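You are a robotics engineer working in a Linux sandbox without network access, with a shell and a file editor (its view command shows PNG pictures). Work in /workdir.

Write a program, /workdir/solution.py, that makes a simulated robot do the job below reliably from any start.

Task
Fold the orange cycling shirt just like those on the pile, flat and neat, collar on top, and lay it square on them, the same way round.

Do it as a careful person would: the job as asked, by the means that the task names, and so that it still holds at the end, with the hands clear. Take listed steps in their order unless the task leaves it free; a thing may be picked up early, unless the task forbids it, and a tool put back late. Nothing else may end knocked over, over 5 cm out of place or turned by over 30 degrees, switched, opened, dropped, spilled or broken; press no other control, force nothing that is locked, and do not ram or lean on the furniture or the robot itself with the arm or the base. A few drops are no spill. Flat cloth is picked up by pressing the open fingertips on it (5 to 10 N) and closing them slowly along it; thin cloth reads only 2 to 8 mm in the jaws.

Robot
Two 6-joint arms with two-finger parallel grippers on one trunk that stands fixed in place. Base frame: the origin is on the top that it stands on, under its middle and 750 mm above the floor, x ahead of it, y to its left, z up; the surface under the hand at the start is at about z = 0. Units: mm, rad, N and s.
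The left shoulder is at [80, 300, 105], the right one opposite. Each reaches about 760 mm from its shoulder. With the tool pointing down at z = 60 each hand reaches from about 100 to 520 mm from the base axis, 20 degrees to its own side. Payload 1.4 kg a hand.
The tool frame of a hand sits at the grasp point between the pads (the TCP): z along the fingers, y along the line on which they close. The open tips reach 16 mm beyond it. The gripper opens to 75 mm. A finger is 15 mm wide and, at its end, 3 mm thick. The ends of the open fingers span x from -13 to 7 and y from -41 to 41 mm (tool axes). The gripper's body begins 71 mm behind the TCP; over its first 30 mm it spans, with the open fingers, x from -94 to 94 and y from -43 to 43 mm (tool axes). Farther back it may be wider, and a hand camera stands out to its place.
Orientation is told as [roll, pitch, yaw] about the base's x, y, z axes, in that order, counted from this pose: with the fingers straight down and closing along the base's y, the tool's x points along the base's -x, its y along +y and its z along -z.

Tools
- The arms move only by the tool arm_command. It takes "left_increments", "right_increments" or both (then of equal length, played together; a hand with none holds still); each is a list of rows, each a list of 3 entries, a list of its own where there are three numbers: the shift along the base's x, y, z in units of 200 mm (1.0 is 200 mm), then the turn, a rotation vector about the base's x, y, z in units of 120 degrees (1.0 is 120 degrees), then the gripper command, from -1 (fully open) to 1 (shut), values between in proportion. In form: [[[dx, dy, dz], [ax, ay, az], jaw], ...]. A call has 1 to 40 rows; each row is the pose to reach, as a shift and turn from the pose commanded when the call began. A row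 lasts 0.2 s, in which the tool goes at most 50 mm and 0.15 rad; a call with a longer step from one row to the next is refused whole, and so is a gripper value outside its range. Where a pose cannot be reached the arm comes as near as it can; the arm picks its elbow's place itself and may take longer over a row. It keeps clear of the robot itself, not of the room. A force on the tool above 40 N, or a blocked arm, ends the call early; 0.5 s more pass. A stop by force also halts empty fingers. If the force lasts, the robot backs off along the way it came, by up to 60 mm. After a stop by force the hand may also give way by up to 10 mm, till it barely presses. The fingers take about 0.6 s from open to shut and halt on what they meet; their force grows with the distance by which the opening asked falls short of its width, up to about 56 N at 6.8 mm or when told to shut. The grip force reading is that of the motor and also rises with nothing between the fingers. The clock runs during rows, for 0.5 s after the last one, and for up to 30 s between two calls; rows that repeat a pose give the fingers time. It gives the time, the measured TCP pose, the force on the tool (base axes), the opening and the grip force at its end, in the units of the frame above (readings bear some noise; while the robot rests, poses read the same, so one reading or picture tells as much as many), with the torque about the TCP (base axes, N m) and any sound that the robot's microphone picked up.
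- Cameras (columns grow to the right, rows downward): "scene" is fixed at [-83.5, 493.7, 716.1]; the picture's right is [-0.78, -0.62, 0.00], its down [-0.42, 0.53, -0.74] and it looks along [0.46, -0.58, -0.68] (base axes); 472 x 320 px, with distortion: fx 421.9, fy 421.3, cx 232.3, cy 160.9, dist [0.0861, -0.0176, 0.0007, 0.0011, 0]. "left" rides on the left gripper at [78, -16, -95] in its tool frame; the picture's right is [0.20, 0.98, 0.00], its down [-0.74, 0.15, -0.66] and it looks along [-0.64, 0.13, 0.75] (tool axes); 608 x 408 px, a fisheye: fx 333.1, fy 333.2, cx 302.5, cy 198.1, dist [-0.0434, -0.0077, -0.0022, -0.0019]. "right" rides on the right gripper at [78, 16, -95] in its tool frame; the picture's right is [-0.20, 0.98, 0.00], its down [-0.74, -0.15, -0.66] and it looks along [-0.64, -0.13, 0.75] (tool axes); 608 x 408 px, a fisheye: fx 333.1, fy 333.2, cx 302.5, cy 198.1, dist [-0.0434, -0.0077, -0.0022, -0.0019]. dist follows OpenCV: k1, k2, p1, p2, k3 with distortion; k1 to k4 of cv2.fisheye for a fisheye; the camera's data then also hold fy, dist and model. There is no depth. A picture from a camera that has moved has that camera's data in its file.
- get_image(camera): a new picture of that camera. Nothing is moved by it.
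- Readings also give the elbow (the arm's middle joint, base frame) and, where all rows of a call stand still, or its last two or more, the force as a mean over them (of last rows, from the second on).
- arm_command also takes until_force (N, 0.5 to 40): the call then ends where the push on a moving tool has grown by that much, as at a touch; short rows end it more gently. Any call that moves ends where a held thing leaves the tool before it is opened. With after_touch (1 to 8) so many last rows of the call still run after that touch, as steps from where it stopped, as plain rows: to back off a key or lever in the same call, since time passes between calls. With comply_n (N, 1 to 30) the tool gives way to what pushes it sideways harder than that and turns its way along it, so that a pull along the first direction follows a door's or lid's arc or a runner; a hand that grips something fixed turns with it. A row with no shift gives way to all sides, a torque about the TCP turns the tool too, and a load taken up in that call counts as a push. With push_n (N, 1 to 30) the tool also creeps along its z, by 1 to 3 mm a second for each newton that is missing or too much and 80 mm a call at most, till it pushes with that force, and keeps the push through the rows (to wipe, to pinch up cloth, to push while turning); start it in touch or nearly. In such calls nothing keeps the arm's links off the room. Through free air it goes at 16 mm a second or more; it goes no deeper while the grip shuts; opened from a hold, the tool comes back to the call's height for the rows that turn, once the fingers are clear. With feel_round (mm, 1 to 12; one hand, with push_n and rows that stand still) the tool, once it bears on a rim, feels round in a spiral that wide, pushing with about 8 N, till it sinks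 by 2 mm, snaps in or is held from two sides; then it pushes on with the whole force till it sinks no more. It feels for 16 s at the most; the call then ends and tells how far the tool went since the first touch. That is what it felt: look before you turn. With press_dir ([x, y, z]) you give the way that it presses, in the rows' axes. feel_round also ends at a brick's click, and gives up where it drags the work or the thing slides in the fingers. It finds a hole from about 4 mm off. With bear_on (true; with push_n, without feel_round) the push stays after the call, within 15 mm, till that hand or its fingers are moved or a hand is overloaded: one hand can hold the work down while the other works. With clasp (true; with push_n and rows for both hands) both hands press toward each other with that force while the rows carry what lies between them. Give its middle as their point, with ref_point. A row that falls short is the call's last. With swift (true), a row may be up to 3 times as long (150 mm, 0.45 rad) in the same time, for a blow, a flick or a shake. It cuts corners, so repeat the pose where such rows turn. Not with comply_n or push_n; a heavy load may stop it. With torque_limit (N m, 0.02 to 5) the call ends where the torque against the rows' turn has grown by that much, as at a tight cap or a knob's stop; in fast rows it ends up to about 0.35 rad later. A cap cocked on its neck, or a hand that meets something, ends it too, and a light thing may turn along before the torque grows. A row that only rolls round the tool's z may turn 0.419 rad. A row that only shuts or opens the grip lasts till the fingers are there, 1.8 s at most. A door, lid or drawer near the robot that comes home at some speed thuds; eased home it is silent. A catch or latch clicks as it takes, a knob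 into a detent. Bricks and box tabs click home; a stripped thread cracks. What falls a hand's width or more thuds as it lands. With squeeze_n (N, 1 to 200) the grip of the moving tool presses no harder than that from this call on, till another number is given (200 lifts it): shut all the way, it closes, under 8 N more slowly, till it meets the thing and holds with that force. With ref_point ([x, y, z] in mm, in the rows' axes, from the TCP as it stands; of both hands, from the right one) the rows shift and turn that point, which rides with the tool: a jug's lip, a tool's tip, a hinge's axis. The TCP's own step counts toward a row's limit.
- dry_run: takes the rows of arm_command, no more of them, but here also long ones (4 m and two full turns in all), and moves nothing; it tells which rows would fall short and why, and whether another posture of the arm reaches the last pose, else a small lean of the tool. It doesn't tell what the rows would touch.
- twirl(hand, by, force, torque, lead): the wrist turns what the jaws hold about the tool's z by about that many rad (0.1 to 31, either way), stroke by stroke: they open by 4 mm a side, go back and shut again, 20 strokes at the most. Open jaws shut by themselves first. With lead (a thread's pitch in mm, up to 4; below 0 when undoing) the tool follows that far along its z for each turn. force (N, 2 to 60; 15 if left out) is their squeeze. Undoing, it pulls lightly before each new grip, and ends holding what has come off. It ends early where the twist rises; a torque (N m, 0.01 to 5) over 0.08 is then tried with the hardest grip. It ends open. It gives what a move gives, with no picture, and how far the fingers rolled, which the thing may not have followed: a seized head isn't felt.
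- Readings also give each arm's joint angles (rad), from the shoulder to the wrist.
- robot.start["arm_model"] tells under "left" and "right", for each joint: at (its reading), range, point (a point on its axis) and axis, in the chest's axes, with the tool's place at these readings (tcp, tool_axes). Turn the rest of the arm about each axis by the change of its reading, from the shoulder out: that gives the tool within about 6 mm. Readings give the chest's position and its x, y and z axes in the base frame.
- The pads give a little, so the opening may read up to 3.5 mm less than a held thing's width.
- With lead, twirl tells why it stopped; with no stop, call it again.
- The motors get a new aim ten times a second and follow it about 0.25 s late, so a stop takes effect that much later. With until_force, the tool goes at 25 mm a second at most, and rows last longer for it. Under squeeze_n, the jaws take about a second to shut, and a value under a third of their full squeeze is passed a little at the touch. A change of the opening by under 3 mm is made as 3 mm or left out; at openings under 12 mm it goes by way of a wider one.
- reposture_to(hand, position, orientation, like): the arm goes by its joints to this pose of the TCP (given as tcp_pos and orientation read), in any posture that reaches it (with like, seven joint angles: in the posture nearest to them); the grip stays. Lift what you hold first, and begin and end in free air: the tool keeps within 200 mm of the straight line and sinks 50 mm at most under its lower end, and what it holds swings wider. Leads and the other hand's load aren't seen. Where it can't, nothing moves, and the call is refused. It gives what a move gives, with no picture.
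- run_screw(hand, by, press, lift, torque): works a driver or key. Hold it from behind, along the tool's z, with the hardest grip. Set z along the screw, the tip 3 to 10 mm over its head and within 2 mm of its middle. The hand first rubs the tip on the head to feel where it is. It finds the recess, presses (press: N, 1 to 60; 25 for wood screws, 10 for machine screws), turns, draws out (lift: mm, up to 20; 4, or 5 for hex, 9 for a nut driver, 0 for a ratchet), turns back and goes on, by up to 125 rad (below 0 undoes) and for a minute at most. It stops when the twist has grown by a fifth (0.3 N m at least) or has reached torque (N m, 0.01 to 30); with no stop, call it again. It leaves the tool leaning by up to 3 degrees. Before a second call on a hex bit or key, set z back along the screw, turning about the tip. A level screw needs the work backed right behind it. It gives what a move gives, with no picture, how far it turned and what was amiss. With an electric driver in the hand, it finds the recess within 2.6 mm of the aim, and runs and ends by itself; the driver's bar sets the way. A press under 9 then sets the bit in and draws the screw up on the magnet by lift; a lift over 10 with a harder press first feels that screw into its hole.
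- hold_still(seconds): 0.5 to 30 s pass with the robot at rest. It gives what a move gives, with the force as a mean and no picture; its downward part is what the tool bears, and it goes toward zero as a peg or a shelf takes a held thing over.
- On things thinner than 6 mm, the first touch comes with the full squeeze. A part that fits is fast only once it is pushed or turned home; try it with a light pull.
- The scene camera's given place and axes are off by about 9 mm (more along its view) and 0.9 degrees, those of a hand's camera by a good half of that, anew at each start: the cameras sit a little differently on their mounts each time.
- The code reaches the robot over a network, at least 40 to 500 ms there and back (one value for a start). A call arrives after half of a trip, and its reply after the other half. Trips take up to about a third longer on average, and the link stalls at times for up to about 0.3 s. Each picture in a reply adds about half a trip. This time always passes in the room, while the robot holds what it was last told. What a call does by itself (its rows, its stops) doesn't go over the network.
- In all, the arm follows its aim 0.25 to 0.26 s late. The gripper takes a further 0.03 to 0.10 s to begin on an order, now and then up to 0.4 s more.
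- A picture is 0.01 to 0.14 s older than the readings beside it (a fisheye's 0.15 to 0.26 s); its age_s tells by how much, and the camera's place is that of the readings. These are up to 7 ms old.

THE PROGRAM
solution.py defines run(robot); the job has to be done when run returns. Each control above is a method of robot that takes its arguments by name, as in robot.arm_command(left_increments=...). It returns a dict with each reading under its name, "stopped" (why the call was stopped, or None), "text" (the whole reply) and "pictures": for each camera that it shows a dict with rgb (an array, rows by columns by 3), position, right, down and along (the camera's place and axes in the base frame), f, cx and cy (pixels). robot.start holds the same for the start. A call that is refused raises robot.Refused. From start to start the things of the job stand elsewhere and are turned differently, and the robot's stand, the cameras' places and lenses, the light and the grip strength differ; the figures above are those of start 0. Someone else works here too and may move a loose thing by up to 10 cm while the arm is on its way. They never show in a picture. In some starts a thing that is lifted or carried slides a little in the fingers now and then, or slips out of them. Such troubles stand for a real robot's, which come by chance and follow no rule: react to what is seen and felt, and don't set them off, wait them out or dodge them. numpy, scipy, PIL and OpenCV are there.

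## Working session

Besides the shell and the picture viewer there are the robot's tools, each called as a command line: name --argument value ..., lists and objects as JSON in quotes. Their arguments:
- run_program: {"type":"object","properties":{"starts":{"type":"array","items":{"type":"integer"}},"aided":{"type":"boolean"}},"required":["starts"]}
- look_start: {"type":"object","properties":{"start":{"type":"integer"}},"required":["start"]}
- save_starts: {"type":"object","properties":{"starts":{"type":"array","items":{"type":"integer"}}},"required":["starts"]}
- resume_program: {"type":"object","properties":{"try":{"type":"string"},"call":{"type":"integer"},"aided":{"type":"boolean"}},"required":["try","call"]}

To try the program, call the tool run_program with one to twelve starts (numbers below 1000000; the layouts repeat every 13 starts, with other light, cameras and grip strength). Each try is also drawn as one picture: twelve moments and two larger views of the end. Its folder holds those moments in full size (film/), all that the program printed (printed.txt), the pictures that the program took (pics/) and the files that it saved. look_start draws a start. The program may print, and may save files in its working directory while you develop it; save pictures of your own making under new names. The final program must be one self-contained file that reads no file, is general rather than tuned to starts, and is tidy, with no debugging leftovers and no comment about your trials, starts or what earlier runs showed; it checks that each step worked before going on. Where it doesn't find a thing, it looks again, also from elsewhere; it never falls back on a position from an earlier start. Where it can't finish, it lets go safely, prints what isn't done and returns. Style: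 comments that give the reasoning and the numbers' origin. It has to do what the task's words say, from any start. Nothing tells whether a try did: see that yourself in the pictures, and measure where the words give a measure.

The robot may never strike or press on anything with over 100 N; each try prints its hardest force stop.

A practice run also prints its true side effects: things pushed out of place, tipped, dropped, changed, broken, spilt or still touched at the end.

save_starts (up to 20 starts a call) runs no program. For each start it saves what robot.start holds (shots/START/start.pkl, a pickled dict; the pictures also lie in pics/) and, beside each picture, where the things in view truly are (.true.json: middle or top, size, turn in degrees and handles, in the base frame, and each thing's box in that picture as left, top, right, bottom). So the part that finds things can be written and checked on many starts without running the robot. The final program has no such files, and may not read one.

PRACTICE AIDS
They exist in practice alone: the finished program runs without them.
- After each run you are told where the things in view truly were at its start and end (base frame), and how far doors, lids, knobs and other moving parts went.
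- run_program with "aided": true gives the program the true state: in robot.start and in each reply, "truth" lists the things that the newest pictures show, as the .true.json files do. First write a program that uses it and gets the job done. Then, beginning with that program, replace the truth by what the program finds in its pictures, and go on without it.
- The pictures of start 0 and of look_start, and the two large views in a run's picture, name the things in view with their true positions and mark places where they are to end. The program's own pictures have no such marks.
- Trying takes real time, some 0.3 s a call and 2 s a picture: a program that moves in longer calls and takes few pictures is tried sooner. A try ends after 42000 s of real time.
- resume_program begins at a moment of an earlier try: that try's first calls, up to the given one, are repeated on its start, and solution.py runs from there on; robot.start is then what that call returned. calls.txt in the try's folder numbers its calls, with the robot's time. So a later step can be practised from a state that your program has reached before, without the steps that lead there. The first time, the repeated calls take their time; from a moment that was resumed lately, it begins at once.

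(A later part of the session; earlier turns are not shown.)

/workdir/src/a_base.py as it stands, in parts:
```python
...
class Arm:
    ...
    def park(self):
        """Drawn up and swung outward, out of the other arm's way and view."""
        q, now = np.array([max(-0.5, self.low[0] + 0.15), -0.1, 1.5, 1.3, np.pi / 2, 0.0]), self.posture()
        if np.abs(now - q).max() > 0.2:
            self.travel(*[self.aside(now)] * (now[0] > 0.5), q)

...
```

```bash
cd /workdir && sed -n 305,362p src/d_job.py && cat dev/var.py dev/hooks.py dev/fake.py dev/fk.sh build.sh
```

```text
        grips = step_of(ways, 0)
        hover(grips, opening)
        shifts = [displacement(arm, expected, z) for arm in grips]
        # Someone may have moved the cloth. If a fresh look has just confirmed its place, that counts.
        self.doubted = any(shift is None for shift in shifts) and not self.doubted
        if self.doubted:
            rise(ways)
            return False
        shifts = [(0 if shift is None else shift) + limit((arm.tip(q)[0] - arm.tip()[0])[:2], 10)
                  for shift, (arm, q) in zip(shifts, grips.items())]
        shifts = np.array([at(shift, 0) for shift in shifts])
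        grips = shifted(grips, shifts, True)
        for i, share in ((1, 1), (2, 0.5)):
            for arm, q in shifted(step_of(ways, i), share * shifts).items():
                ways[arm][i] = q
        move(through(shifted(grips, [0, 0, 32], True)), 30)
        if not pinch(grips, opening):
            move(through(shifted(grips, [0, 0, 12])), 14)
            let_go(ways, opening=opening)
            return False
        return True

    def turn_over(self, held, inward, target, forward=15):
        """Pinches a flap at `held`, closing along `inward`, and lays that point on the target, face
        down (all in the shirt's frame)."""
        f, across = self.frame, unit(target - held)
        outward = 2 * across * (inward @ across) - inward
        heading = f.angle + bearing(inward)
        way = arc(f.world(held), f.world(target), (heading, heading + wrap(bearing(outward) - bearing(inward))), P['apex'], 14)
        ways = self.one_hand([[aim_at(f.world(held), 2, heading)] + way])
        if not (self.take(ways, 30, f.world(along_line(self.shirt.outline, 1))) and carry(part(ways, 1), 25)):
            return False
        note("laid", *ways)
        let_go(ways, forward * outward @ f.axes)
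        return True

    def fold_hem(self, side, attempt):
        up, inside, swing = P['hem_first']
        held = (self.shirt.corner - [up, inside]) * [1, side]
        return self.turn_over(held, toward(-side * (np.pi / 2 + swing)), np.array([held[0], side * (2 * P['hem_half'] - abs(held[1]) + 22)]), 25)

    def fold_sleeve(self, side, attempt):
        cuff = self.shirt.cuff * [1, side]
        inward = -side * normal(unit(cuff[1] - cuff[0]))
        crease = np.array([(0, side * (self.pile.width / 2 + P['wide'])), (self.shirt.length, side * P['vh'])])
        held = cuff.mean(0) + 20 * inward + (0, 0, 14, -14)[attempt] * unit(cuff[1] - cuff[0])
        return self.turn_over(held, inward, mirror(held, *(crease - 12 * inward * [[1], [0.3]])))

    def plough(self, side):
        """Runs the shut fingers along the crease to the hem, leaning over the strip, so that they turn
        in whatever of the flap still stands up or hangs out."""
        f, chest, length = self.frame, self.pile.width / 2 + 4, self.shirt.length
        stations = [(170, chest + 28), (220, chest + 8), (290, (chest + P['hem_half']) / 2 + 3), (length - 60, P['hem_half']), (length + 30, P['hem_half'] - 4)]
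        ways = self.one_hand([[aim_at(f.world([u, side * v]), P['plough_z'], f.angle + np.pi / 2, [0.3, side * P['plough']] @ f.axes)
                               for u, v in stations]], 0)
        (arm, way), = ways.items()
        high = shifted({arm: way[0]}, [0, 0, 100])
        arm.travel(high[arm], opening=0)
SNAP=dict(fold_in_half=('hover',),lay=('pinched',)); SCENE=('lay',)
VARIANTS={0:{},1:dict(plough=.2,vh=65,hem_dir=0),2:dict(hem_first=(70,7,0),plough=0,vh=88),3:dict(plough=.8,vh=65,hem_half=78,one_hand=56),
7:dict(hem_first=(14,14,.7),plough=0,vh=88,hem_dir=45),8:dict(hem_first=(45,18,0),plough=0,vh=88,hem_half=80,one_hand=56),9:dict(plough=.45,plough_z=11,vh=50,hem_dir=0,tilt=0),
4:{},5:dict(hem_first=(70,7,0),plough=0,vh=88,tilt=0),6:dict(plough=.8,vh=65),10:dict(vh=60,hem_half=78,one_hand=44),12:dict(plough=.2,vh=60,bear=240,close_rows=0)}


# ======================= development only =======================
import warnings; warnings.simplefilter('ignore')
import time as _time, pickle as _pickle, traceback as _tb
_S = dict(n=0, t0=_time.time(), views=[], job=None)
def _log(*a):
    with open('log.txt', 'a') as f: print(*a, file=f)
def _top(view, frame, z, ur, vr, res=1.0):
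    U, V = np.meshgrid(np.arange(*ur, res), np.arange(*vr, res), indexing='ij')
    xy = frame.world(np.stack([U, V], -1)); c, A = view.pose()
    uv = project(view.lens, (np.dstack([xy, np.full(U.shape, z)]) - c) @ A.T).astype(np.float32)
    im = cv2.remap(np.ascontiguousarray(view.rgb[:, :, ::-1]), uv[..., 0], uv[..., 1], cv2.INTER_CUBIC)
    for u in range(-200, 600, 50):
        for v in range(-300, 301, 50):
            cv2.circle(im, (int((v - vr[0]) / res), int((u - ur[0]) / res)), 1, (255, 0, 0) if u and v else (0, 160, 0), -1)
    return im
def _save(im, tag):
    _S['n'] += 1; cv2.imwrite(f"v{_S['n']:02d}_{tag}.jpg", im, [1, 93])
def _keep(tag, view, frame):
    _S['views'].append(dict(tag=tag, hand=view.arm.hand, lens=view.lens, pose=view.pose(), shut=view.shut, origin=frame.origin, angle=frame.angle))
    _pickle.dump(_S['views'], open('views.pkl', 'wb'))
_S['moves'] = []
def _detail(w):
    A, B = w
    for qa, qb in zip(w[A], w[B]):
        (pa, Ta), (pb, Tb) = A.tip(qa), B.tip(qb); v = unit(pa - pb); g0 = (np.zeros(3), 0, np.zeros(3))
        sa, sb = A.misfit(qa, g0, 0)[1], B.misfit(qb, g0, 0)[1]
        g = np.linalg.norm(sa[:, None] - sb, axis=-1) - A.RADII[:, None] - A.RADII
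        d = lambda T: '%3.0f/%3.0f cam%4.1f' % (np.degrees(np.arcsin(T[:, 2] @ v)), np.degrees(np.arcsin(T[:2, 2] @ -normal(v))), T[:, 0] @ v)
        _log('  PLANDETAIL', np.round(pa), np.round(pb), 'sep %.0f gap %.0f' % (np.linalg.norm(pa - pb), g.min()), np.unravel_index(g.argmin(), g.shape)[0], np.unravel_index(g.argmin(), g.shape)[1], d(Ta), d(Tb), np.round(qa, 1), np.round(qb, 1))
    return True
def note(what, *a):
    r = np.round; job = _S['job']
    if what in ('hover', 'shut', 'pinched', 'apex', 'laid'):
        if what == 'pinched': _log('GAP', job.stage, *[x.read('finger_gap') for x in a])
        if what in SNAP.get(job.stage, ()):
            for arm in a:
                v = arm.picture(); _keep(what, v, job.frame); _save(v.rgb[:, :, ::-1], job.stage + '_' + what + arm.hand[0])
            if what in ('apex', 'laid') and job.stage in SCENE: _save(job.robot.get_image(camera='scene')['pictures']['scene']['rgb'][:, :, ::-1], job.stage + '_' + what + 'S')
    elif what == 'moved':
        arm, rows, aim, o = a; tip, tool = arm.tip(); err = arm.read_pose()[0] - aim[0]; R = arm.reading
        _S['moves'].append(dict(hand=arm.hand, aim=aim, q=arm.posture() - arm.offsets, F=arm.read('wrist_force'), T=arm.read('wrist_torque'), o=o, text=R.get('text'), n=len(rows)))
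        _pickle.dump(_S['moves'], open('moves.pkl', 'wb'))
        _log(f" t={R['time']:.1f} {arm.hand[0]} n={len(rows)} tip {r(tip)} err {r(err)} lean {np.degrees(np.arccos(-tool[2,2])):.0f} hd {np.degrees(bearing(tool[:,1])):.0f} F {arm.read('wrist_force')} gap {arm.read('finger_gap')} q {r(arm.posture(),1)}", 'sw' if o else '', R['stopped'] or '', 'SHORT '+R['text'].split('arm can:')[1].split(chr(10))[0][:110] if 'arm can:' in R.get('text','') else '')
        if R['stopped'] and 'held thing' not in R['stopped']: print('stop', job.stage, R['stopped'][15:70])
    elif what == 'plan' and len(a[0]) == 2 and not _detail(a[0]): pass
    elif what == 'plan': _log('PLAN', ''.join(x.hand[0] for x in a[0]), round(a[1], 1))
    elif what == 'calibrated': _log('CAL', r(job.frame.origin), r(np.degrees(job.frame.angle), 1), r(job.shirt.corner), r(a[1], 2), [r(np.degrees(x.offsets), 1) for x in job.arms])
    elif what == 'pile': p = job.pile; _log('PILE', r(p.frame.origin), r(np.degrees(p.frame.angle), 1), r(p.length), r(p.width), p.height)
    elif what == 'table': _save(np.clip(job.table.margins*1.5+(job.table.margins>0)*60,0,255).astype(np.uint8)[::-1,::-1].repeat(2,0).repeat(2,1), 'table')
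    elif what == 'watch':
        _log('WATCH', a[1].arm.hand, r(job.frame.origin), r(np.degrees(job.frame.angle), 1), r(a[2], 2)); _keep(what, a[1], job.frame)
        _save(_top(a[1], job.frame, 6, (-50, 470), (-190, 190)), 'top')
    elif what == 'packet':
        p = job.packet; _log('PACKET', a[1].arm.hand, r(p.frame.origin), r(np.degrees(p.frame.angle), 1), r(p.length), r(p.width)); _keep(what, a[1], p.frame)
        if not p.height: _save(_top(a[1], p.frame, 12, (-160, 160), (-150, 150), .7), 'pack')
    elif what == 'final':
        _keep(what, a[1], job.pile.frame); _save(_top(a[1], job.pile.frame, 55, (-160, 160), (-150, 150), .7), 'final')
    else: _log(what.upper(), *[r(x, 2) if isinstance(x, (np.ndarray, float)) else x for x in a])
def _staged(name):
    fn = getattr(Job, name)
    def g(self, *a, **k):
        self.stage = name; _log('==', name); out = fn(self, *a, **k)
        if out is False and name != 'tuck_in': _log('FAILED', name)
        return out
    setattr(Job, name, g)
for _n in ('survey', 'fold_hem', 'fold_sleeve', 'plough', 'slide', 'fold_in_half', 'lay', 'push_pile'): _staged(_n)
_init = Job.__init__
def _init2(self, robot): _init(self, robot); _S['job'] = self
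Job.__init__ = _init2
_run = run
def run(robot):
    if 'truth' in robot.start:
        neck = [t for t in robot.start['truth'] if 'orange' in t['name']][0]['neck']
        key = {78: 0, 94: 1 if neck[1] > 20 else 3, 71: 2, 301: 4, 268: 5, 293: 6, 75: 7, 82: 8, 86: 9, 290: 10, 273: 11, 291: 12}[int(neck[0])]
        P.update(VARIANTS.get(key, {})); _log('VARIANT', VARIANTS.get(key))
    try: _run(robot)
    except Exception: _log(_tb.format_exc()); print(_tb.format_exc()[-120:])
    _log('real', round(_time.time() - _S['t0']))
"""A stand-in robot: ideal arms, and flat drawings of ideal folds. Catches crashes and unreachable rows."""
import pickle,json,sys,time,os
os.makedirs('/tmp/fk',exist_ok=True); src=open('/workdir/solution.py').read()
exec(open('/workdir/dev/lib.py').read())
os.chdir('/tmp/fk')
class Fake:
    class Refused(Exception): pass
    def __init__(s,i,G):
        s.G=G
        s.start=pickle.load(open(f'/workdir/shots/{i}/start.pkl','rb'))
        s.start['truth']=t=json.load(open(f'/workdir/shots/{i}/pics/000_scene.true.json'))['things']
        c=np.array(t[0]['own_corners'])[:,:2]; n=np.array(t[0]['neck'][:2])
        s.frame=G['Frame'](n,G['bearing']((c[0]+c[1])/2-n)); s.pile=G['Frame'](t[1]['centre'][:2],np.radians(t[1]['yaw']-90))
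        s.r={k:v for k,v in s.start.items() if k!='arm_model'}
        s.k={h:Kin(s.start,h) for h in('left','right')}
        s.c={h:[np.array(s.r[h+'_tcp_pos']),rpy(s.r[h+'_orientation'])] for h in s.k}
        s.q={h:s.k[h].q0.copy() for h in s.k}; s.pinches=0; s.cam={}
        for h in s.k:
            p=s.start['pictures'][h]; R=s.c[h][1]; s.cam[h]=(cam_axes(p)@R,R.T@(p['position']-s.c[h][0]))
        for h in s.k: s.start['pictures'][h]=s.get_image(h)['pictures'][h]
    def arm_command(s,left_increments=None,right_increments=None,swift=False,push_n=None,**kw):
        s.r=dict(s.r); n=0; tr={}
        for h,rows in(('left',left_increments),('right',right_increments)):
            if not rows: continue
            assert len(rows)<=40; n=len(rows)
            p0,Q0=s.c[h]; pl,Ql=p0,Q0
            for d,a,j in rows:
                p=p0+200*np.array(d); Q=rotv(np.array(a)*2*np.pi/3)@Q0; m=3 if swift else 1
                assert np.linalg.norm(p-pl)<=50*m and np.linalg.norm(logr(Q@Ql.T))<=.15*m,('step',p-pl,logr(Q@Ql.T))
                assert -1<=j<=1
                q,e=s.k[h].ik(p,Q,s.q[h],margin=0)
                if e>1: print('   !!! unreachable',h,np.round(p),round(e,1),np.round(q,2))
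                if swift and p[2]<70: print('   !!! low swift',h,np.round(p))
                s.q[h]=q; pl,Ql=p,Q; tr.setdefault(h,[]).append(q)
            
            s.c[h]=[p,Q]
            s.r[h+'_tcp_pos']=list(p); s.r[h+'_orientation']=list(Rot.from_matrix(Q@R0).as_euler('xyz'))
            s.r[h+'_joint angles']=list(np.insert(s.q[h],2,0)); s.r[h+'_finger_gap']=max(2.5,(1-j)*37.5)
            s.r[h+'_wrist_force']=[0,0,6.0 if push_n else 0]; s.r['stopped']=None
        if '_S' in s.G and s.G['_S']['job']:
            J=s.G['_S']['job'].arms; gl=(np.zeros(3),0,np.zeros(3))
            for i in range(n):
                sp=[a.misfit(tr[a.hand][i] if a.hand in tr else s.q[a.hand],gl,0)[1] for a in J]
                g=(np.linalg.norm(sp[0][:,None]-sp[1],axis=-1)-J[0].RADII[:,None]-J[0].RADII).min()
                if g<18: print('   !!! arms close',round(g),s.G['_S']['job'].stage,i,n,swift)
        s.r['time']+=.2*n+.8+(1 if push_n else 0)
        return s.r
    def dry_run(s,**k): return {'text':'x'}
    def hold_still(s,seconds): return s.r
    def get_image(s,camera):
        s.r['time']+=.4; G=s.G
        pic=dict(s.start['pictures'][camera])
        if camera!='scene':
            p,R=s.c[camera]; A=s.cam[camera][0]@R.T
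            pic.update(position=p+R@s.cam[camera][1],right=A[0],down=A[1],along=A[2])
            im=np.full((408,608,3),50,np.uint8)
            def draw(fr,poly,z,col):
                P=fr.world(G['along_line'](np.vstack([poly,poly[:1]]),5))
                cv2.fillPoly(im,[np.round(project0(pic,np.c_[P,np.full(len(P),z)])*8).astype(np.int32)],col,cv2.LINE_AA,3)
            yy,xx=np.mgrid[:408,:608]; d=G['unproject'](pic,np.c_[xx.ravel(),yy.ravel()][::1].astype(float))@A if not hasattr(s,'ray'+camera) else getattr(s,'ray'+camera)@A
            setattr(s,'ray'+camera,d@A.T); X=pic['position'][:2]+d[:,:2]*(-pic['position'][2]/np.minimum(d[:,2:],-.01))
            ok=(X[:,0]<545)&(X[:,0]>-100) if s.frame.origin[1]>-200 else (X.sum(1)<600)&(X[:,0]-X[:,1]<1100)
            for b in ((0,0),(60,300),(60,-300)): ok&=np.hypot(*(X-b).T)>(45 if b[1]==0 else 70)
            im[ok.reshape(408,608)]=215
            cut=G['Shirt'].CUT; k=s.pinches
            def half(sl,co,L=433): return cut if not sl else np.vstack([cut[:5],[(5,92)]+([(L,80)] if co else [(300,97),(433,100)])])
            def both(a,b): return np.vstack([a[::-1],b[1:]*[1,-1]])
            pk=both(half(1,1,208),half(1,1,208))
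            job=G['_S']['job'] if '_S' in G else None
            draw(job.pile.frame if job and job.table else s.pile,pk-[96,0],32,(60,130,200))
            log=open('log.txt').read() if os.path.exists('log.txt') else ''
            fr=job.frame if job and job.frame and 'fold_sleeve' in log else s.frame
            k=log.count('GAP fold_sleeve'); c=0; k=min(k,2) if k!=1 or True else k
            if job and job.packet: draw(job.packet.frame,pk-[96,0],job.packet.height+9,(235,120,50))
            else: draw(fr,both(half(k>0,c>0),half(k>1,c>1)),3,(235,120,50))
            pic['rgb']=im
        return {'pictures':{camera:pic},'truth':s.start['truth'],'stopped':None,'text':'taken'}
for i in map(int,sys.argv[1:]):
    os.system('rm -f /tmp/fk/*'); G={}; exec(compile(src,'solution.py','exec'),G)
    t=time.process_time(); f=Fake(i,G); G['run'](f)
    L=open('log.txt').read().split('\n') if os.path.exists('log.txt') else []
    print('start',i,'sim %.0f cpu %.1f'%(f.r['time'],time.process_time()-t),' '.join(l[5:].replace(' ','') if l.startswith('PLAN') else l for l in L if l.startswith(('PLAN','GOAL'))))
#!/bin/sh
# usage: fk.sh a b ... : runs the stand-in robot on these starts, two at a time; logs in /tmp/fk_N
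for s in "$@"; do echo $s; done | xargs -P2 -I{} sh -c 'sed "s#/tmp/fk#/tmp/fk_{}#g" /workdir/dev/fake.py > /tmp/fake_{}.py; OMP_NUM_THREADS=1 OPENBLAS_NUM_THREADS=1 python3 /tmp/fake_{}.py {} 2>&1 | uniq -w 22 | tail -12'
cat src/a_base.py src/b_see.py src/c_pile.py src/d_job.py dev/hooks.py dev/var.py > solution.py
```

```bash
cd /workdir && cat src/b_see.py src/c_pile.py
```

```text
# ---------------------------------------------------------------- seeing

def project(lens, rays):
    """Pixels of directions in a fisheye camera's own axes."""
    k = lens["dist"]
    r = np.hypot(rays[..., 0], rays[..., 1]) + 1e-9
    t = np.minimum(np.arctan2(r, rays[..., 2]), 1.45)
    scale = t * (1 + t**2 * (k[0] + t**2 * (k[1] + t**2 * (k[2] + t**2 * k[3])))) / r
    return np.stack([lens["cx"] + lens["f"] * rays[..., 0] * scale,
                     lens["cy"] + lens["fy"] * rays[..., 1] * scale], -1)


def unproject(lens, pixels):
    K = np.array([[lens["f"], 0, lens["cx"]], [0, lens["fy"], lens["cy"]], [0, 0, 1.0]])
    flat = cv2.fisheye.undistortPoints(pixels.reshape(-1, 1, 2).astype(float), K, np.array(lens["dist"], float))
    return np.c_[flat[:, 0], np.ones(len(pixels))]


def pick(image, pixels):
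    """The image's values at these pixels, or at its rim for those beyond it."""
    column, row = np.moveaxis(pixels.round().astype(int), -1, 0)
    return image[row.clip(0, image.shape[0] - 1), column.clip(0, image.shape[1] - 1)]


def free_field(hand, margin):
    """Where a hand camera's picture shows neither its rim nor the shut fingers."""
    free = np.zeros((408, 608), np.uint8)
    cv2.circle(free, (302, 198), 330, 1, -1)
    fingers = np.array([(303, 148), (321, 148), (345, 205), (424, 300), (424, 315), (466, 315), (480, 408),
                        (165, 408), (170, 345), (218, 335), (222, 290), (285, 205)])
    cv2.fillPoly(free, [fingers if hand == "right" else fingers * [-1, 1] + [605, 0]], 0)
    return cv2.erode(free, np.ones((2 * margin + 1,) * 2), borderValue=0) > 0


def colours(rgb):
    """Hue in degrees, saturation and value from 0 to 1, after taking out the camera's colour cast
    (judged by the bright, pale pixels, which are mostly table)."""
    image = cv2.GaussianBlur(rgb.astype(np.float32), (0, 0), 0.8)
    pale = (image.min(2) > 0.75 * image.max(2)) & (image.min(2) > 120)
    if pale.sum() > 2000:
        white = np.median(image[pale], axis=0)
        image *= white.mean() / white
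    return np.moveaxis(cv2.cvtColor(image / 255, cv2.COLOR_RGB2HSV), -1, 0)


def is_orange(rgb):
    hue, saturation, value = colours(rgb)
    return ((hue < 33) | (hue > 352)) & (saturation > 0.36) & (value > 0.25)


class View:
    """A hand camera's picture, with the means to lay it on a level plane."""

    def __init__(self, picture, arm):
        self.rgb, self.lens, self.arm = picture["rgb"], picture, arm
        self.read_place = np.array(picture["position"], float)
        self.read_axes = np.array([picture["right"], picture["down"], picture["along"]], float)
        _, tool, points, axes = arm.chain(arm.posture() - arm.offsets)
        # How the camera turns and shifts with the six joint offsets and the six of its mount.
        self.sway = np.block([[axes.T, tool, np.zeros((3, 3))],
                              [np.cross(axes, self.read_place - points).T, np.zeros((3, 3)), tool]])
        self.shut = arm.opening < 5

    def pose(self, error=None):
        if error is None:
            error = self.sway @ np.r_[self.arm.offsets, self.arm.mount]
        return self.read_place + error[3:], self.read_axes @ turn(error[:3]).T

    def on_plane(self, rays, z, error=None):
        place, axes = self.pose(error)
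        d = rays @ axes
        return place[:2] + d[:, :2] * ((z - place[2]) / np.minimum(d[:, 2], -0.05))[:, None]

    def blobs(self, mask):
        """Outlines, in pixels, of the mask's sizeable patches, the largest first."""
        mask = cv2.morphologyEx(mask.astype(np.uint8), cv2.MORPH_OPEN, np.ones((3, 3)))
        found = cv2.findContours(mask, cv2.RETR_EXTERNAL, cv2.CHAIN_APPROX_NONE)[0]
        return [c[:, 0].astype(float) for c in sorted(found, key=cv2.contourArea, reverse=True)
                if cv2.contourArea(c) > 1500]

    def edge(self, outline):
        """Rays to an outline, set to a fraction of a pixel, which of them are the thing's own edge
        (and not the picture's or a finger's), and which have bare table beside them."""
        tangent = np.roll(outline, -3, 0) - np.roll(outline, 3, 0)
        across = tangent[:, ::-1] * [-1, 1] / (np.hypot(*tangent.T)[:, None] + 1e-9)
        probe = outline[:, None] + across[:, None] * np.arange(-4, 4.1, 0.5)[:, None]
        colour = np.stack([map_coordinates(self.rgb[..., i].astype(float), [probe[..., 1], probe[..., 0]],
                                           order=1, mode="nearest") for i in range(3)], -1)
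        inner, outer = colour[:, :2].mean(1), colour[:, -2:].mean(1)
        change = (outer - inner)[:, None]
        share = ((colour - inner[:, None]) * change).sum(-1) / ((change * change).sum(-1) + 1)
        pixels = outline + across * (4.25 - 0.5 * share.clip(0, 1).sum(1))[:, None].clip(-2, 2)
        own = pick(free_field(self.arm.hand, 4), outline)
        if not self.shut:
            own = (outer.max(1) > 110) & (np.abs(outline - [303.5, 203.5]) < [298, 198]).all(1)
        table = (outer.min(1) > 90) & (outer.min(1) > 0.7 * outer.max(1))
        return unproject(self.lens, pixels), own, own & table

    def shirt_edge(self):
        """`edge` for the orange patch that borders most on the table: wood in the room is orange too."""
        edges = [self.edge(outline) for outline in self.blobs(is_orange(self.rgb))[:6]]
        edges = [e for e in edges if e[2].sum() > 60]
        return max(edges, key=lambda e: e[2].sum()) if edges else None

    def shirt_outline(self, z):
        """Points on the shirt's edge, which lies about z over the table."""
        edge = self.shirt_edge()
        return np.zeros((0, 2)) if edge is None else self.on_plane(edge[0][edge[1]], z)

    def edges_near(self, xy, radius, z):
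        """Points near xy where orange cloth borders on the table; the fingers may part it into patches."""
        edges = [self.edge(outline) for outline in self.blobs(is_orange(self.rgb))[:6]]
        points = self.on_plane(np.vstack([np.zeros((0, 3))] + [rays[table] for rays, _, table in edges]), z)
        return points[np.linalg.norm(points - xy, axis=1) < radius]


class Shirt:
    """A T-shirt's cut in its own frame, from the middle of the collar's back edge.

    The numbers are this kind of shirt's outline, measured in calibrated pictures; `stretch`
    fits them to the one on the table."""

    CUT = np.array([(0, 0), (-2, 23), (-8, 42), (-17, 53), (-5, 66), (28, 147), (62, 210), (94, 260),
                    (187, 203), (170, 165), (433, 165)], float)

    def __init__(self, stretch=(1, 1)):
        self.half = self.CUT * stretch
        self.outline = np.vstack([self.half[::-1], self.half[1:] * [1, -1]])
        self.top, self.length = self.half[3, 0], self.half[-1, 0]
        self.cuff, self.armpit, self.corner = self.half[7:9], self.half[9], self.half[10]


def find_flat_shirt(points):
    """The frame that lays the cut best on these edge points, and their median misfit."""
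    points = points[::max(1, len(points) // 120)]
    outline, middle, fits = Shirt().outline, (points.min(0) + points.max(0)) / 2, []
    for angle in np.arange(0, 2 * np.pi, np.pi / 8):
        fit = least_squares(lambda x: edge_distance(Frame(x[:2], x[2]).local(points), outline),
                            np.r_[middle - 200 * toward(angle), angle], loss="soft_l1", f_scale=8,
                            x_scale=[1, 1, 0.005], max_nfev=25)
        fits.append((fit.cost, Frame(fit.x[:2], wrap(fit.x[2])), np.median(np.abs(fit.fun))))
    return min(fits, key=lambda f: f[0])[1:]


def calibrate(views, frame):
    """Fits the shirt's place and size and both arms' errors so that all views of the flat shirt agree.

    Sets the arms' offsets and mounts; returns the shirt's frame, its cut and the median misfit."""
    seen = [(view, view.shirt_edge()) for view in views]
    seen = [(view, edge[0][edge[2]][::4]) for view, edge in seen if edge is not None]
    # Expected sizes of the unknowns: the joints' add up to the stated 2 to 6 degrees at the hand.
    arm_spread = np.r_[np.radians([1, 1, 1.5, 1.5, 1.5, 2.5, 0.4, 0.4, 0.4]), 3, 3, 3]
    view_spread = np.r_[np.radians([0.3] * 3), 1.5, 1.5, 1.5]
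    spread = np.r_[100, 100, 0.3, 0.01, 0.01, arm_spread, arm_spread, np.tile(view_spread, len(seen))]
    x = np.zeros(len(spread))

    def misfit(view, rays, y):
        return edge_distance(frame.moved(y[:2], y[2]).local(view.on_plane(rays, 2.5, y[5:])), Shirt(1 + y[3:5]).outline)

    steps = np.r_[0.1, 0.1, [2e-4] * 6, 0.1, 0.1, 0.1]
    for trusted in (30, 20, 12, 8, 5, 3, 2, 1.5, 1.5, 1.5):     # mm; worse points count for little
        curvature, pull, errors = np.diag(spread**-2), x / spread**2, []
        for i, (view, rays) in enumerate(seen):
            mix = np.zeros((11, len(x)))
            mix[:5, :5] = np.eye(5)
            first = 5 + 12 * HANDS.index(view.arm.hand)
            mix[5:, first:first + 12] = view.sway
            mix[5:, 29 + 6 * i:35 + 6 * i] = np.eye(6)
            y = mix @ x
            error = misfit(view, rays, y)
            J = np.array([(misfit(view, rays, y + d) - error) / d.sum() for d in np.diag(steps)]).T @ mix
            weight = 1 / (1 + (error / trusted)**2)**2 / trusted**2
            curvature += J.T @ (J * weight[:, None])
            pull += J.T @ (error * weight)
            errors += list(np.abs(error))
        x -= np.linalg.solve(curvature, pull)
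    for view, _ in seen:
        first = 5 + 12 * HANDS.index(view.arm.hand)
        view.arm.offsets, view.arm.mount = x[first:first + 6], x[first + 6:first + 12]
    return frame.moved(x[:2], x[2]), Shirt(1 + x[3:5]), np.median(errors)


def follow(frame, marks, outline):
    """Moves the frame so that its marks lie on the outline; also gives the share of them that do."""
    tree = cKDTree(outline)

    def misfit(x):
        return tree.query(frame.moved(x[:2], x[2]).world(marks))[0]

    fits = [least_squares(misfit, [u, v, 0], loss="soft_l1", f_scale=3, x_scale=[1, 1, 0.005], max_nfev=30)
            for u, v in ((0, 0), (0, 25), (0, -25), (25, 0), (-25, 0))]
    fit = min(fits, key=lambda f: f.cost)
    return frame.moved(fit.x[:2], fit.x[2]), np.mean(fit.fun < 6)


class Table:
    """A map, in cells of 10 mm, of where the views show table or the flat shirt on it."""

    CELLS = np.stack(np.meshgrid(np.arange(0, 800, 10.0), np.arange(-800, 800, 10.0), indexing="ij"), -1)

    def __init__(self, views, pile):
        votes = np.zeros(self.CELLS.shape[:2])
        for view in views:
            place, axes = view.pose()
            rays = np.dstack([self.CELLS, 0 * votes]) - place
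            pixels = project(view.lens, rays @ axes.T)
            _, saturation, value = colours(view.rgb)
            bare = pick((saturation < 0.25) & (value > 0.45) | is_orange(view.rgb), pixels)
            seen = pick(free_field(view.arm.hand, 8), pixels) & (place[2] > 0.55 * np.linalg.norm(rays, axis=-1))
            votes += view.shut * seen * np.where(bare, 1.1, -1)
        # The pile hides the table under and just behind it.
        under = edge_distance(self.CELLS.reshape(-1, 2), pile.corners()).reshape(votes.shape) < 25
        free = np.pad((votes > 0) | under, 1).astype(np.uint8)
        self.margins = 10 * cv2.distanceTransform(cv2.morphologyEx(free, cv2.MORPH_CLOSE, np.ones((3, 3))), cv2.DIST_L2, 3) - 5

    def margin(self, points):
        """How far each point lies from the table's edge or anything fixed on it."""
        return pick(self.margins, ((points - self.CELLS[0, 0]) / 10 + 1)[..., ::-1])


class Packet:
    """A folded shirt: its frame (from its middle, u from the collar to the fold), its size, and the
    height of the surface on which the next thing lies."""

    def __init__(self, frame, length, width, height=0.0):
        self.frame, self.length, self.width, self.height = frame, length, width, height

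    def corners(self, frame=None):
        return (frame or self.frame).world(box(self.length, self.width))


def side_lines(local):
    """Offset and slope of the left and right edges of a long patch, from the middle of its length."""
    u0, u1 = local[:, 0].min(), local[:, 0].max()
    middle = local[np.abs(local[:, 0] - (u0 + u1) / 2) < 0.33 * (u1 - u0)]
    centre = (middle[:, 1].min() + middle[:, 1].max()) / 2
    return [np.polyfit(*middle[side * (middle[:, 1] - centre) > 0].T, 1) for side in (1, -1)]


def fit_packet(points):
    """Frame (from the middle, u away from the collar), length and width of a folded shirt's outline,
    and the depth of the collar's notch, which tells that end from the fold."""
    centre, size, degrees = cv2.minAreaRect(points.astype(np.float32))
    frame = Frame(centre, np.radians(degrees + (90 if size[1] > size[0] else 0)))
    for _ in range(2):
        left, right = side_lines(frame.local(points))
        frame = frame.moved([0, (left[1] + right[1]) / 2], np.arctan((left[0] + right[0]) / 2))
    u, v = frame.local(points).T
    width = left[1] - right[1]

    def notch(way):
        middle, wings = np.abs(v) < 0.08 * width, np.abs(np.abs(v) - 0.27 * width) < 0.1 * width
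        if not middle.any() or not wings.any():
            return 0.0
        return np.mean([(way * u[wings & (s * v > 0)]).max(initial=0) for s in (1, -1)]) - (way * u[middle]).max()

    depths = notch(-1), notch(1)
    frame = frame.moved([(u.min() + u.max()) / 2, 0], 0 if depths[0] > depths[1] else np.pi)
    return frame, u.max() - u.min(), width, max(depths) - min(depths)


def pile_edges(view):
    """Rays to the edge of each coloured patch, other than orange, that stands on the table: to the
    top shirt's own edge, going by the patch's chief colour."""
    hue, saturation, value = colours(view.rgb)
    coloured = (saturation > 0.3) & (value > 0.15) & ~is_orange(view.rgb)
    for outline in view.blobs(coloured)[:8]:
        if view.edge(outline)[2].mean() < 0.3:
            continue
        patch = cv2.fillPoly(np.zeros(hue.shape, np.uint8), [outline.astype(np.int32)], 1).astype(bool) & coloured
        chief = np.argmax(np.histogram(hue[patch], 24, (0, 360))[0]) * 15 + 7.5
        for top in view.blobs(patch & (np.abs(wrap(np.radians(hue - chief))) < 0.7))[:1]:
            rays, own, _ = view.edge(top)
            yield rays[own], own.mean()


def pile_edge(view, height):
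    """Rays to the whole edge of a folded shirt that this view shows, or None."""
    for rays, whole in pile_edges(view):
        points = view.on_plane(rays, height)
        size = np.sort(cv2.minAreaRect(points.astype(np.float32))[1]) if len(points) > 50 else (0, 0)
        if whole > 0.97 and size[0] > 120 and size[1] < 330 and fit_packet(points)[3] > 6:
            return rays
    return None


def pile_height(views, edges):
    """The height at which two views of the top shirt's edge agree best. That edge is at half the
    shirt's thickness, about 10 mm under its top."""
    heights = np.arange(10, 110, 2.0)
    apart = [np.linalg.norm(np.subtract(*(fit_packet(view.on_plane(rays, z))[0].origin for view, rays in zip(views, edges))))
             for z in heights]
    return heights[np.argmin(apart)] + 10
```

```bash
cd /workdir && sed -i 's/\[self.aside(now)\] \* (now\[0\] > 0.5)/[self.aside(now)] * int(now[0] > 0.5)/' src/a_base.py && sh build.sh && time sh dev/fk.sh 1 3 6 10
```

```text
start 3 sim 247 cpu 30.3 l5.9 l7.4 r0.0 l2.1 l8.4 GOAL [  0. 100.   0.] [384.06 412.73] -26.79 32.0 l0.0 GOAL [  3. 140.   0.] [320.96 287.97] -26.71 7.0 l9.2 GOAL [390. -20.] 150.0 63.34 l0.0 lr24.4 GOAL [  1. 140.   0.] [383.55 413.54] -26.61 33.13 l0.0 GOAL [  2. 100.   0.] [294.14 458.24] -26.64 6.02 l11.9
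   !!! arms close 17 fold_in_half 15 22 False
   !!! arms close 13 fold_in_half 16 22 False
   !!! arms close -14 fold_in_half 0 6 True
start 1 sim 254 cpu 35.6 l6.5 l2.1 l2.9 l4.2 lr8.7 GOAL [  3. 160.   1.] [330.23 345.31] 20.31 40.0 l1.9 GOAL [  3. 180.  -1.] [377.2  172.02] 10.07 10.5 l0.0 GOAL [390. -80.] 190.0 132.1 r0.0 lr35.1 GOAL [  1. 180.   1.] [330.2  345.82] 20.51 41.0 l6.6 GOAL [  1. 160.  -1.] [286.56 499.57] 11.25 10.22 l0.0
start 6 sim 200 cpu 25.8 r0.0 r13.2 r0.0 r20.2 lr38.8 GOAL [ 410. -160.] 210.0 113.42 r0.0 lr15.5
   !!! arms close 12 lay 9 14 False
   !!! arms close 5 lay 10 14 False
   !!! arms close 14 lay 11 14 False
start 10 sim 196 cpu 22.4 r0.0 r7.7 r3.2 r7.4 r14.1 GOAL [ 410. -160.] 210.0 113.35 r0.0 lr15.5
real	1m0.990s
user	1m56.115s
sys	0m1.179s
```

```bash
cd /workdir && grep -n -A40 "== fold_in_half" /tmp/fk_1/log.txt | cut -c1-190 | head -48; echo; grep -A32 "== lay" /tmp/fk_10/log.txt | cut -c1-190
```

```text
66:== fold_in_half
67-STRIP [2.00e-02 9.26e+01] [-2.000e-02 -9.231e+01] [433.37 100.62] [ 432.13 -100.48] 70
68-  PLANDETAIL [511. 114.   2.] [506. -59.   2.] sep 173 gap 32 9 9  -7/ -0 cam 1.0  14/  0 cam-1.0 [ 0.4  1.   0.8  1.3  1.5 -1.2] [ 0.5  1.   0.8  1.3  1.4 -1. ]
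69-  PLANDETAIL [465. 113.  63.] [460. -56.  63.] sep 169 gap 32 9 9 -11/ -4 cam 1.0  11/  3 cam-1.0 [ 0.4  0.8  0.9  1.5  1.4 -1.2] [ 0.6  0.7  1.   1.3  1.4 -1. ]
70-  PLANDETAIL [396. 111. 111.] [392. -52. 111.] sep 163 gap 32 9 9 -13/ -5 cam 1.0  11/  6 cam-1.0 [ 0.5  0.5  1.2  1.5  1.3 -1.1] [ 0.7  0.4  1.3  1.2  1.5 -0.9]
71-  PLANDETAIL [319. 109. 132.] [316. -47. 132.] sep 157 gap 32 9 9 -14/ -7 cam 1.0  13/  7 cam-1.0 [ 0.6  0.3  1.4  1.4  1.3 -1. ] [ 0.8  0.2  1.5  1.2  1.5 -0.7]
72-  PLANDETAIL [243. 107. 118.] [239. -43. 117.] sep 150 gap 32 8 9 -16/ -7 cam 1.0  15/  8 cam-1.0 [ 0.7 -0.   1.8  1.3  1.3 -0.8] [ 1.  -0.   1.8  1.   1.6 -0.5]
73-  PLANDETAIL [174. 106.  75.] [171. -38.  75.] sep 144 gap 31 8 9  -6/-14 cam 1.0   9/ 18 cam-1.0 [ 0.9  0.   2.   1.2  1.3 -0.6] [ 1.4 -0.   2.   0.9  1.8 -0.2]
74-  PLANDETAIL [128. 105.  26.] [125. -36.  26.] sep 140 gap 32 8 9  -5/-12 cam 1.0  10/ 17 cam-1.0 [ 1.1 -0.   2.2  1.   1.3 -0.5] [ 1.5  0.   2.2  0.8  1.9 -0.1]
75-PLAN lr 8.7
76- t=103.0 l n=9 tip [510. 114. 112.] err [ 0. -0.  0.] lean 21 hd -0 F [0. 0. 0.] gap 44.0 q [ 0.4  0.8  0.8  1.4  1.3 -1.2] sw  
77- t=105.2 r n=7 tip [506. -59. 112.] err [ 0.  0. -0.] lean 28 hd 176 F [0. 0. 0.] gap 44.0 q [ 0.4  0.8  0.8  1.3  1.2 -1. ] sw  
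78- t=106.4 l n=2 tip [510. 114.  57.] err [ 0. -0.  0.] lean 16 hd -1 F [0. 0. 0.] gap 44.0 q [ 0.4  0.9  0.8  1.4  1.3 -1.2]   
79- t=106.4 r n=2 tip [506. -59.  57.] err [ 0.  0. -0.] lean 23 hd 177 F [0. 0. 0.] gap 44.0 q [ 0.4  0.9  0.8  1.3  1.2 -1.1]   
80-INPLACE left 126 [-1.29 -0.48] 0.65
81-INPLACE right 125 [-1.89 -0.58] 0.7
82- t=109.0 l n=1 tip [509. 113.  34.] err [ 0. -0.  0.] lean 11 hd -1 F [0. 0. 0.] gap 44.0 q [ 0.4  0.9  0.8  1.4  1.4 -1.2]   
83- t=109.0 r n=1 tip [504. -60.  34.] err [ 0.  0. -0.] lean 18 hd 178 F [0. 0. 0.] gap 44.0 q [ 0.5  0.9  0.8  1.3  1.3 -1. ]   
84- t=110.4 l n=3 tip [509. 113.  -1.] err [ 0. -0.  0.] lean 7 hd -1 F [0. 0. 0.] gap 44.0 q [ 0.4  1.   0.8  1.3  1.5 -1.2]   
85- t=110.4 r n=3 tip [504. -60.   0.] err [ 0.  0. -0.] lean 14 hd 178 F [0. 0. 0.] gap 44.0 q [ 0.5  1.   0.8  1.2  1.4 -1. ]   
86- t=114.6 l n=17 tip [494. 116. -37.] err [ 0. -0.  0.] lean 8 hd -1 F [0. 0. 0.] gap 2.5 q [ 0.4  1.   0.9  1.3  1.4 -1.2]   
87- t=114.6 r n=17 tip [486. -70. -39.] err [ 0.  0. -0.] lean 12 hd 178 F [0. 0. 0.] gap 2.5 q [ 0.5  1.1  0.8  1.3  1.4 -1. ]   
88- t=116.4 l n=5 tip [509. 113.  26.] err [ 0. -0.  0.] lean 9 hd -1 F [0. 0. 0.] gap 2.5 q [ 0.4  1.   0.8  1.4  1.4 -1.2]   
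89- t=116.4 r n=5 tip [504. -60.  26.] err [ 0.  0. -0.] lean 17 hd 178 F [0. 0. 0.] gap 2.5 q [ 0.5  1.   0.8  1.3  1.3 -1. ]   
90-GAP fold_in_half 2.5 2.5
91- t=121.6 l n=22 tip [128. 105.  26.] err [ 0. -0.  0.] lean 13 hd -1 F [0. 0. 0.] gap 2.5 q [ 1.1 -0.   2.2  1.   1.3 -0.5]   
92- t=121.6 r n=22 tip [125. -36.  26.] err [ 0.  0. -0.] lean 20 hd 179 F [0. 0. 0.] gap 2.5 q [ 1.5  0.   2.2  0.8  1.9 -0.1]   
93- t=123.2 l n=4 tip [118. 105.  40.] err [ 0. -0.  0.] lean 13 hd -1 F [0. 0. 0.] gap 24.0 q [ 1.2 -0.1  2.2  1.   1.3 -0.4]   
94- t=123.2 r n=4 tip [115. -35.  40.] err [ 0.  0. -0.] lean 20 hd 179 F [0. 0. 0.] gap 24.0 q [ 1.6  0.   2.1  0.8  1.9 -0. ]   
95- t=124.8 l n=4 tip [119. 133. 120.] err [ 0. -0.  0.] lean 16 hd -3 F [0. 0. 0.] gap 24.0 q [ 1.1 -0.1  1.9  1.5  1.3 -0.5]   
96- t=124.8 r n=4 tip [115. -63. 120.] err [ 0.  0. -0.] lean 20 hd 179 F [0. 0. 0.] gap 24.0 q [ 1.6 -0.1  1.9  1.2  1.9 -0. ]   
97- t=126.8 r n=6 tip [ 351. -362.  219.] err [ 0.  0. -0.] lean 25 hd 78 F [0. 0. 0.] gap 24.0 q [-0.2 -0.1  1.5  1.3  1.6 -0. ] sw  
98- t=129.4 l n=9 tip [279.   6. 415.] err [ 0. -0.  0.] lean 49 hd 164 F [0. 0. 0.] gap 2.5 q [ 0.7 -0.   0.9  1.4  1.3  1.9] sw  
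99-PACKET left [191.  33.] -1.1 225.0 175.0
100- t=131.8 l n=6 tip [282. 541. 438.] err [ 0. -0.  0.] lean 52 hd -91 F [0. 0. 0.] gap 2.5 q [-1.  -0.2  1.   1.4  1.5  2. ] sw  
101-PILE [287. 499.] 11.1 227.0 175.0 42.0
102-== push_pile
103-GOAL [  3. 160.   1.] [330.23 345.31] 20.31 40.0
104-PLAN l 1.9
105- t=134.0 l n=5 tip [256. 623. 138.] err [ 0. -0.  0.] lean 8 hd -168 F [0. 0. 0.] gap 74.0 q [-1.1  0.5  1.1  1.5  1.5  0.6] sw  
106- t=135.2 l n=2 tip [256. 623.  83.] err [ 0. -0.  0.] lean 7 hd -168 F [0. 0. 0.] gap 74.0 q [-1.1  0.6  1.1  1.5  1.5  0.6]   

== lay
  PLANDETAIL [ 290. -160.    2.] [ 348. -261.    2.] sep 116 gap 32 9 8 -25/  7 cam 0.9  15/  8 cam-1.0 [1.2 0.7 1.3 0.7 1.7 0.1] [ 0.1  0.1  2.2  0.9  1.3 -2. ]
  PLANDETAIL [ 291. -160.   58.] [ 348. -261.   58.] sep 116 gap 32 9 8 -21/  2 cam 0.9  17/ -3 cam-1.0 [1.1 0.8 0.9 1.1 1.6 0.1] [ 0.1  0.2  1.8  1.3  1.3 -2. ]
  PLANDETAIL [ 298. -156.  135.] [ 355. -257.  135.] sep 116 gap 32 9 8 -27/ -0 cam 0.9  14/  5 cam-1.0 [1.1 0.7 0.8 1.2 1.6 0. ] [ 0.1  0.1  1.6  1.5  1.3 -2. ]
  PLANDETAIL [ 311. -148.  211.] [ 368. -249.  211.] sep 116 gap 51 9 8 -37/ -0 cam 0.8   6/ 17 cam-1.0 [1.1 0.6 0.8 1.2 1.6 0. ] [ 0.2 -0.1  1.5  1.5  1.4 -1.9]
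  PLANDETAIL [ 327. -139.  275.] [ 385. -240.  275.] sep 116 gap 84 11 11 -48/  1 cam 0.7   3/ 28 cam-1.0 [ 1.   0.5  0.8  1.1  1.6 -0. ] [ 0.2 -0.1  1.3  1.5  1.4 -1.9]
  PLANDETAIL [262. -66. 275.] [ 331. -160.  275.] sep 116 gap 56 9 9 -33/ -2 cam 0.8   8/ 28 cam-1.0 [1.1 0.4 0.8 1.4 1.6 0.1] [ 0.5 -0.2  1.4  1.5  1.4 -1.7]
  PLANDETAIL [196.   8. 275.] [275. -77. 275.] sep 116 gap 45 9 9 -29/ -5 cam 0.9  14/ 25 cam-1.0 [1.1 0.  1.1 1.5 1.6 0.3] [ 0.8 -0.1  1.4  1.5  1.4 -1.5]
  PLANDETAIL [132.  79. 275.] [220.   3. 275.] sep 116 gap 59 9 9 -30/-11 cam 0.9  18/ 23 cam-1.0 [ 1.2 -0.3  1.5  1.5  1.7  0.6] [ 1.1  0.   1.2  1.5  1.4 -1.4]
  PLANDETAIL [155. 105. 241.] [242.  29. 241.] sep 116 gap 34 9 9 -25/ -6 cam 0.9  17/ 18 cam-1.0 [ 1.1 -0.4  1.6  1.5  1.6  0.4] [ 1.1  0.2  1.1  1.5  1.3 -1.4]
  PLANDETAIL [185. 140. 203.] [273.  64. 203.] sep 116 gap 32 9 8 -20/  7 cam 0.9  22/ 13 cam-0.9 [ 1.  -0.3  1.7  1.5  1.8  0.4] [ 1.   0.4  1.   1.5  1.2 -1.4]
  PLANDETAIL [215. 175. 163.] [303.  99. 163.] sep 116 gap 31 9 11 -10/ 23 cam 1.0  25/ 11 cam-0.9 [ 1.  -0.2  1.8  1.5  2.   0.3] [ 0.9  0.6  0.8  1.5  1.2 -1.5]
  PLANDETAIL [245. 209. 121.] [333. 134. 121.] sep 116 gap 31 9 11  -4/ 30 cam 1.0  31/ 12 cam-0.9 [ 0.9 -0.2  2.   1.3  2.1  0.2] [ 0.9  0.8  0.8  1.4  1.  -1.5]
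  PLANDETAIL [268. 235.  86.] [355. 160.  86.] sep 116 gap 30 9 11  -4/ 34 cam 1.0  32/ 14 cam-0.8 [ 0.8 -0.2  2.2  1.1  2.2  0. ] [ 0.9  0.9  0.8  1.2  1.  -1.5]
  PLANDETAIL [283. 253.  54.] [370. 177.  54.] sep 116 gap 32 9 9 -16/  7 cam 1.0  24/ 17 cam-0.9 [ 0.3 -0.3  2.3  0.8  1.6 -0.4] [ 0.9  0.9  0.8  1.1  1.2 -1.5]
PLAN lr 15.5
 t=156.2 r n=12 tip [ 348. -261.  112.] err [0. 0. 0.] lean 17 hd -153 F [0. 0. 0.] gap 44.0 q [ 0.1 -0.   1.8  1.3  1.3 -2. ] sw  
 t=158.8 l n=9 tip [ 290. -160.  112.] err [ 0. -0. -0.] lean 27 hd 30 F [0. 0. 0.] gap 44.0 q [1.2 0.7 0.8 1.1 1.7 0.1] sw  
 t=160.0 l n=2 tip [ 290. -160.   57.] err [ 0. -0. -0.] lean 26 hd 30 F [0. 0. 0.] gap 44.0 q [1.2 0.7 1.1 0.9 1.7 0.1]   
 t=160.0 r n=2 tip [ 348. -261.   57.] err [0. 0. 0.] lean 17 hd -153 F [0. 0. 0.] gap 44.0 q [ 0.1  0.   2.   1.1  1.3 -2. ]   
INPLACE left 119 [-0.45  2.08] 0.54
INPLACE right 120 [-1.98  0.92] 0.61
 t=161.8 l n=1 tip [ 290. -158.   34.] err [ 0. -0. -0.] lean 26 hd 30 F [0. 0. 0.] gap 44.0 q [1.2 0.7 1.2 0.8 1.7 0.1]   
 t=161.8 r n=1 tip [ 346. -260.   34.] err [0. 0. 0.] lean 17 hd -153 F [0. 0. 0.] gap 44.0 q [ 0.1  0.   2.1  1.   1.3 -2. ]   
 t=163.2 l n=3 tip [ 290. -158.    2.] err [ 0. -0. -0.] lean 26 hd 30 F [0. 0. 0.] gap 44.0 q [1.2 0.7 1.3 0.7 1.7 0.1]   
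 t=163.2 r n=3 tip [ 346. -260.    1.] err [0. 0. 0.] lean 17 hd -153 F [0. 0. 0.] gap 44.0 q [ 0.1  0.1  2.2  0.9  1.3 -2. ]   
 t=167.6 l n=18 tip [ 269. -123.  -45.] err [ 0. -0. -0.] lean 16 hd 29 F [0. 0. 0.] gap 2.5 q [1.2 0.8 1.3 0.8 1.7 0.1]   
 t=167.6 r n=18 tip [ 325. -265.  -16.] err [0. 0. 0.] lean 17 hd -153 F [0. 0. 0.] gap 2.5 q [ 0.1  0.1  2.2  0.9  1.3 -2. ]   
 t=169.6 l n=6 tip [ 290. -158.   26.] err [ 0. -0. -0.] lean 26 hd 30 F [0. 0. 0.] gap 2.5 q [1.2 0.7 1.2 0.8 1.7 0.1]   
 t=169.6 r n=6 tip [ 346. -260.   26.] err [0. 0. 0.] lean 17 hd -153 F [0. 0. 0.] gap 2.5 q [ 0.1  0.1  2.1  1.   1.3 -2. ]   
GAP lay 2.5 2.5
 t=173.8 l n=13 tip [ 327. -139.  275.] err [ 0. -0.  0.] lean 48 hd 30 F [0. 0. 0.] gap 2.5 q [ 1.   0.5  0.8  1.1  1.6 -0. ]   
 t=173.8 r n=13 tip [ 385. -240.  275.] err [0. 0. 0.] lean 28 hd -150 F [0. 0. 0.] gap 2.5 q [ 0.2 -0.1  1.3  1.5  1.4 -1.9]   
```

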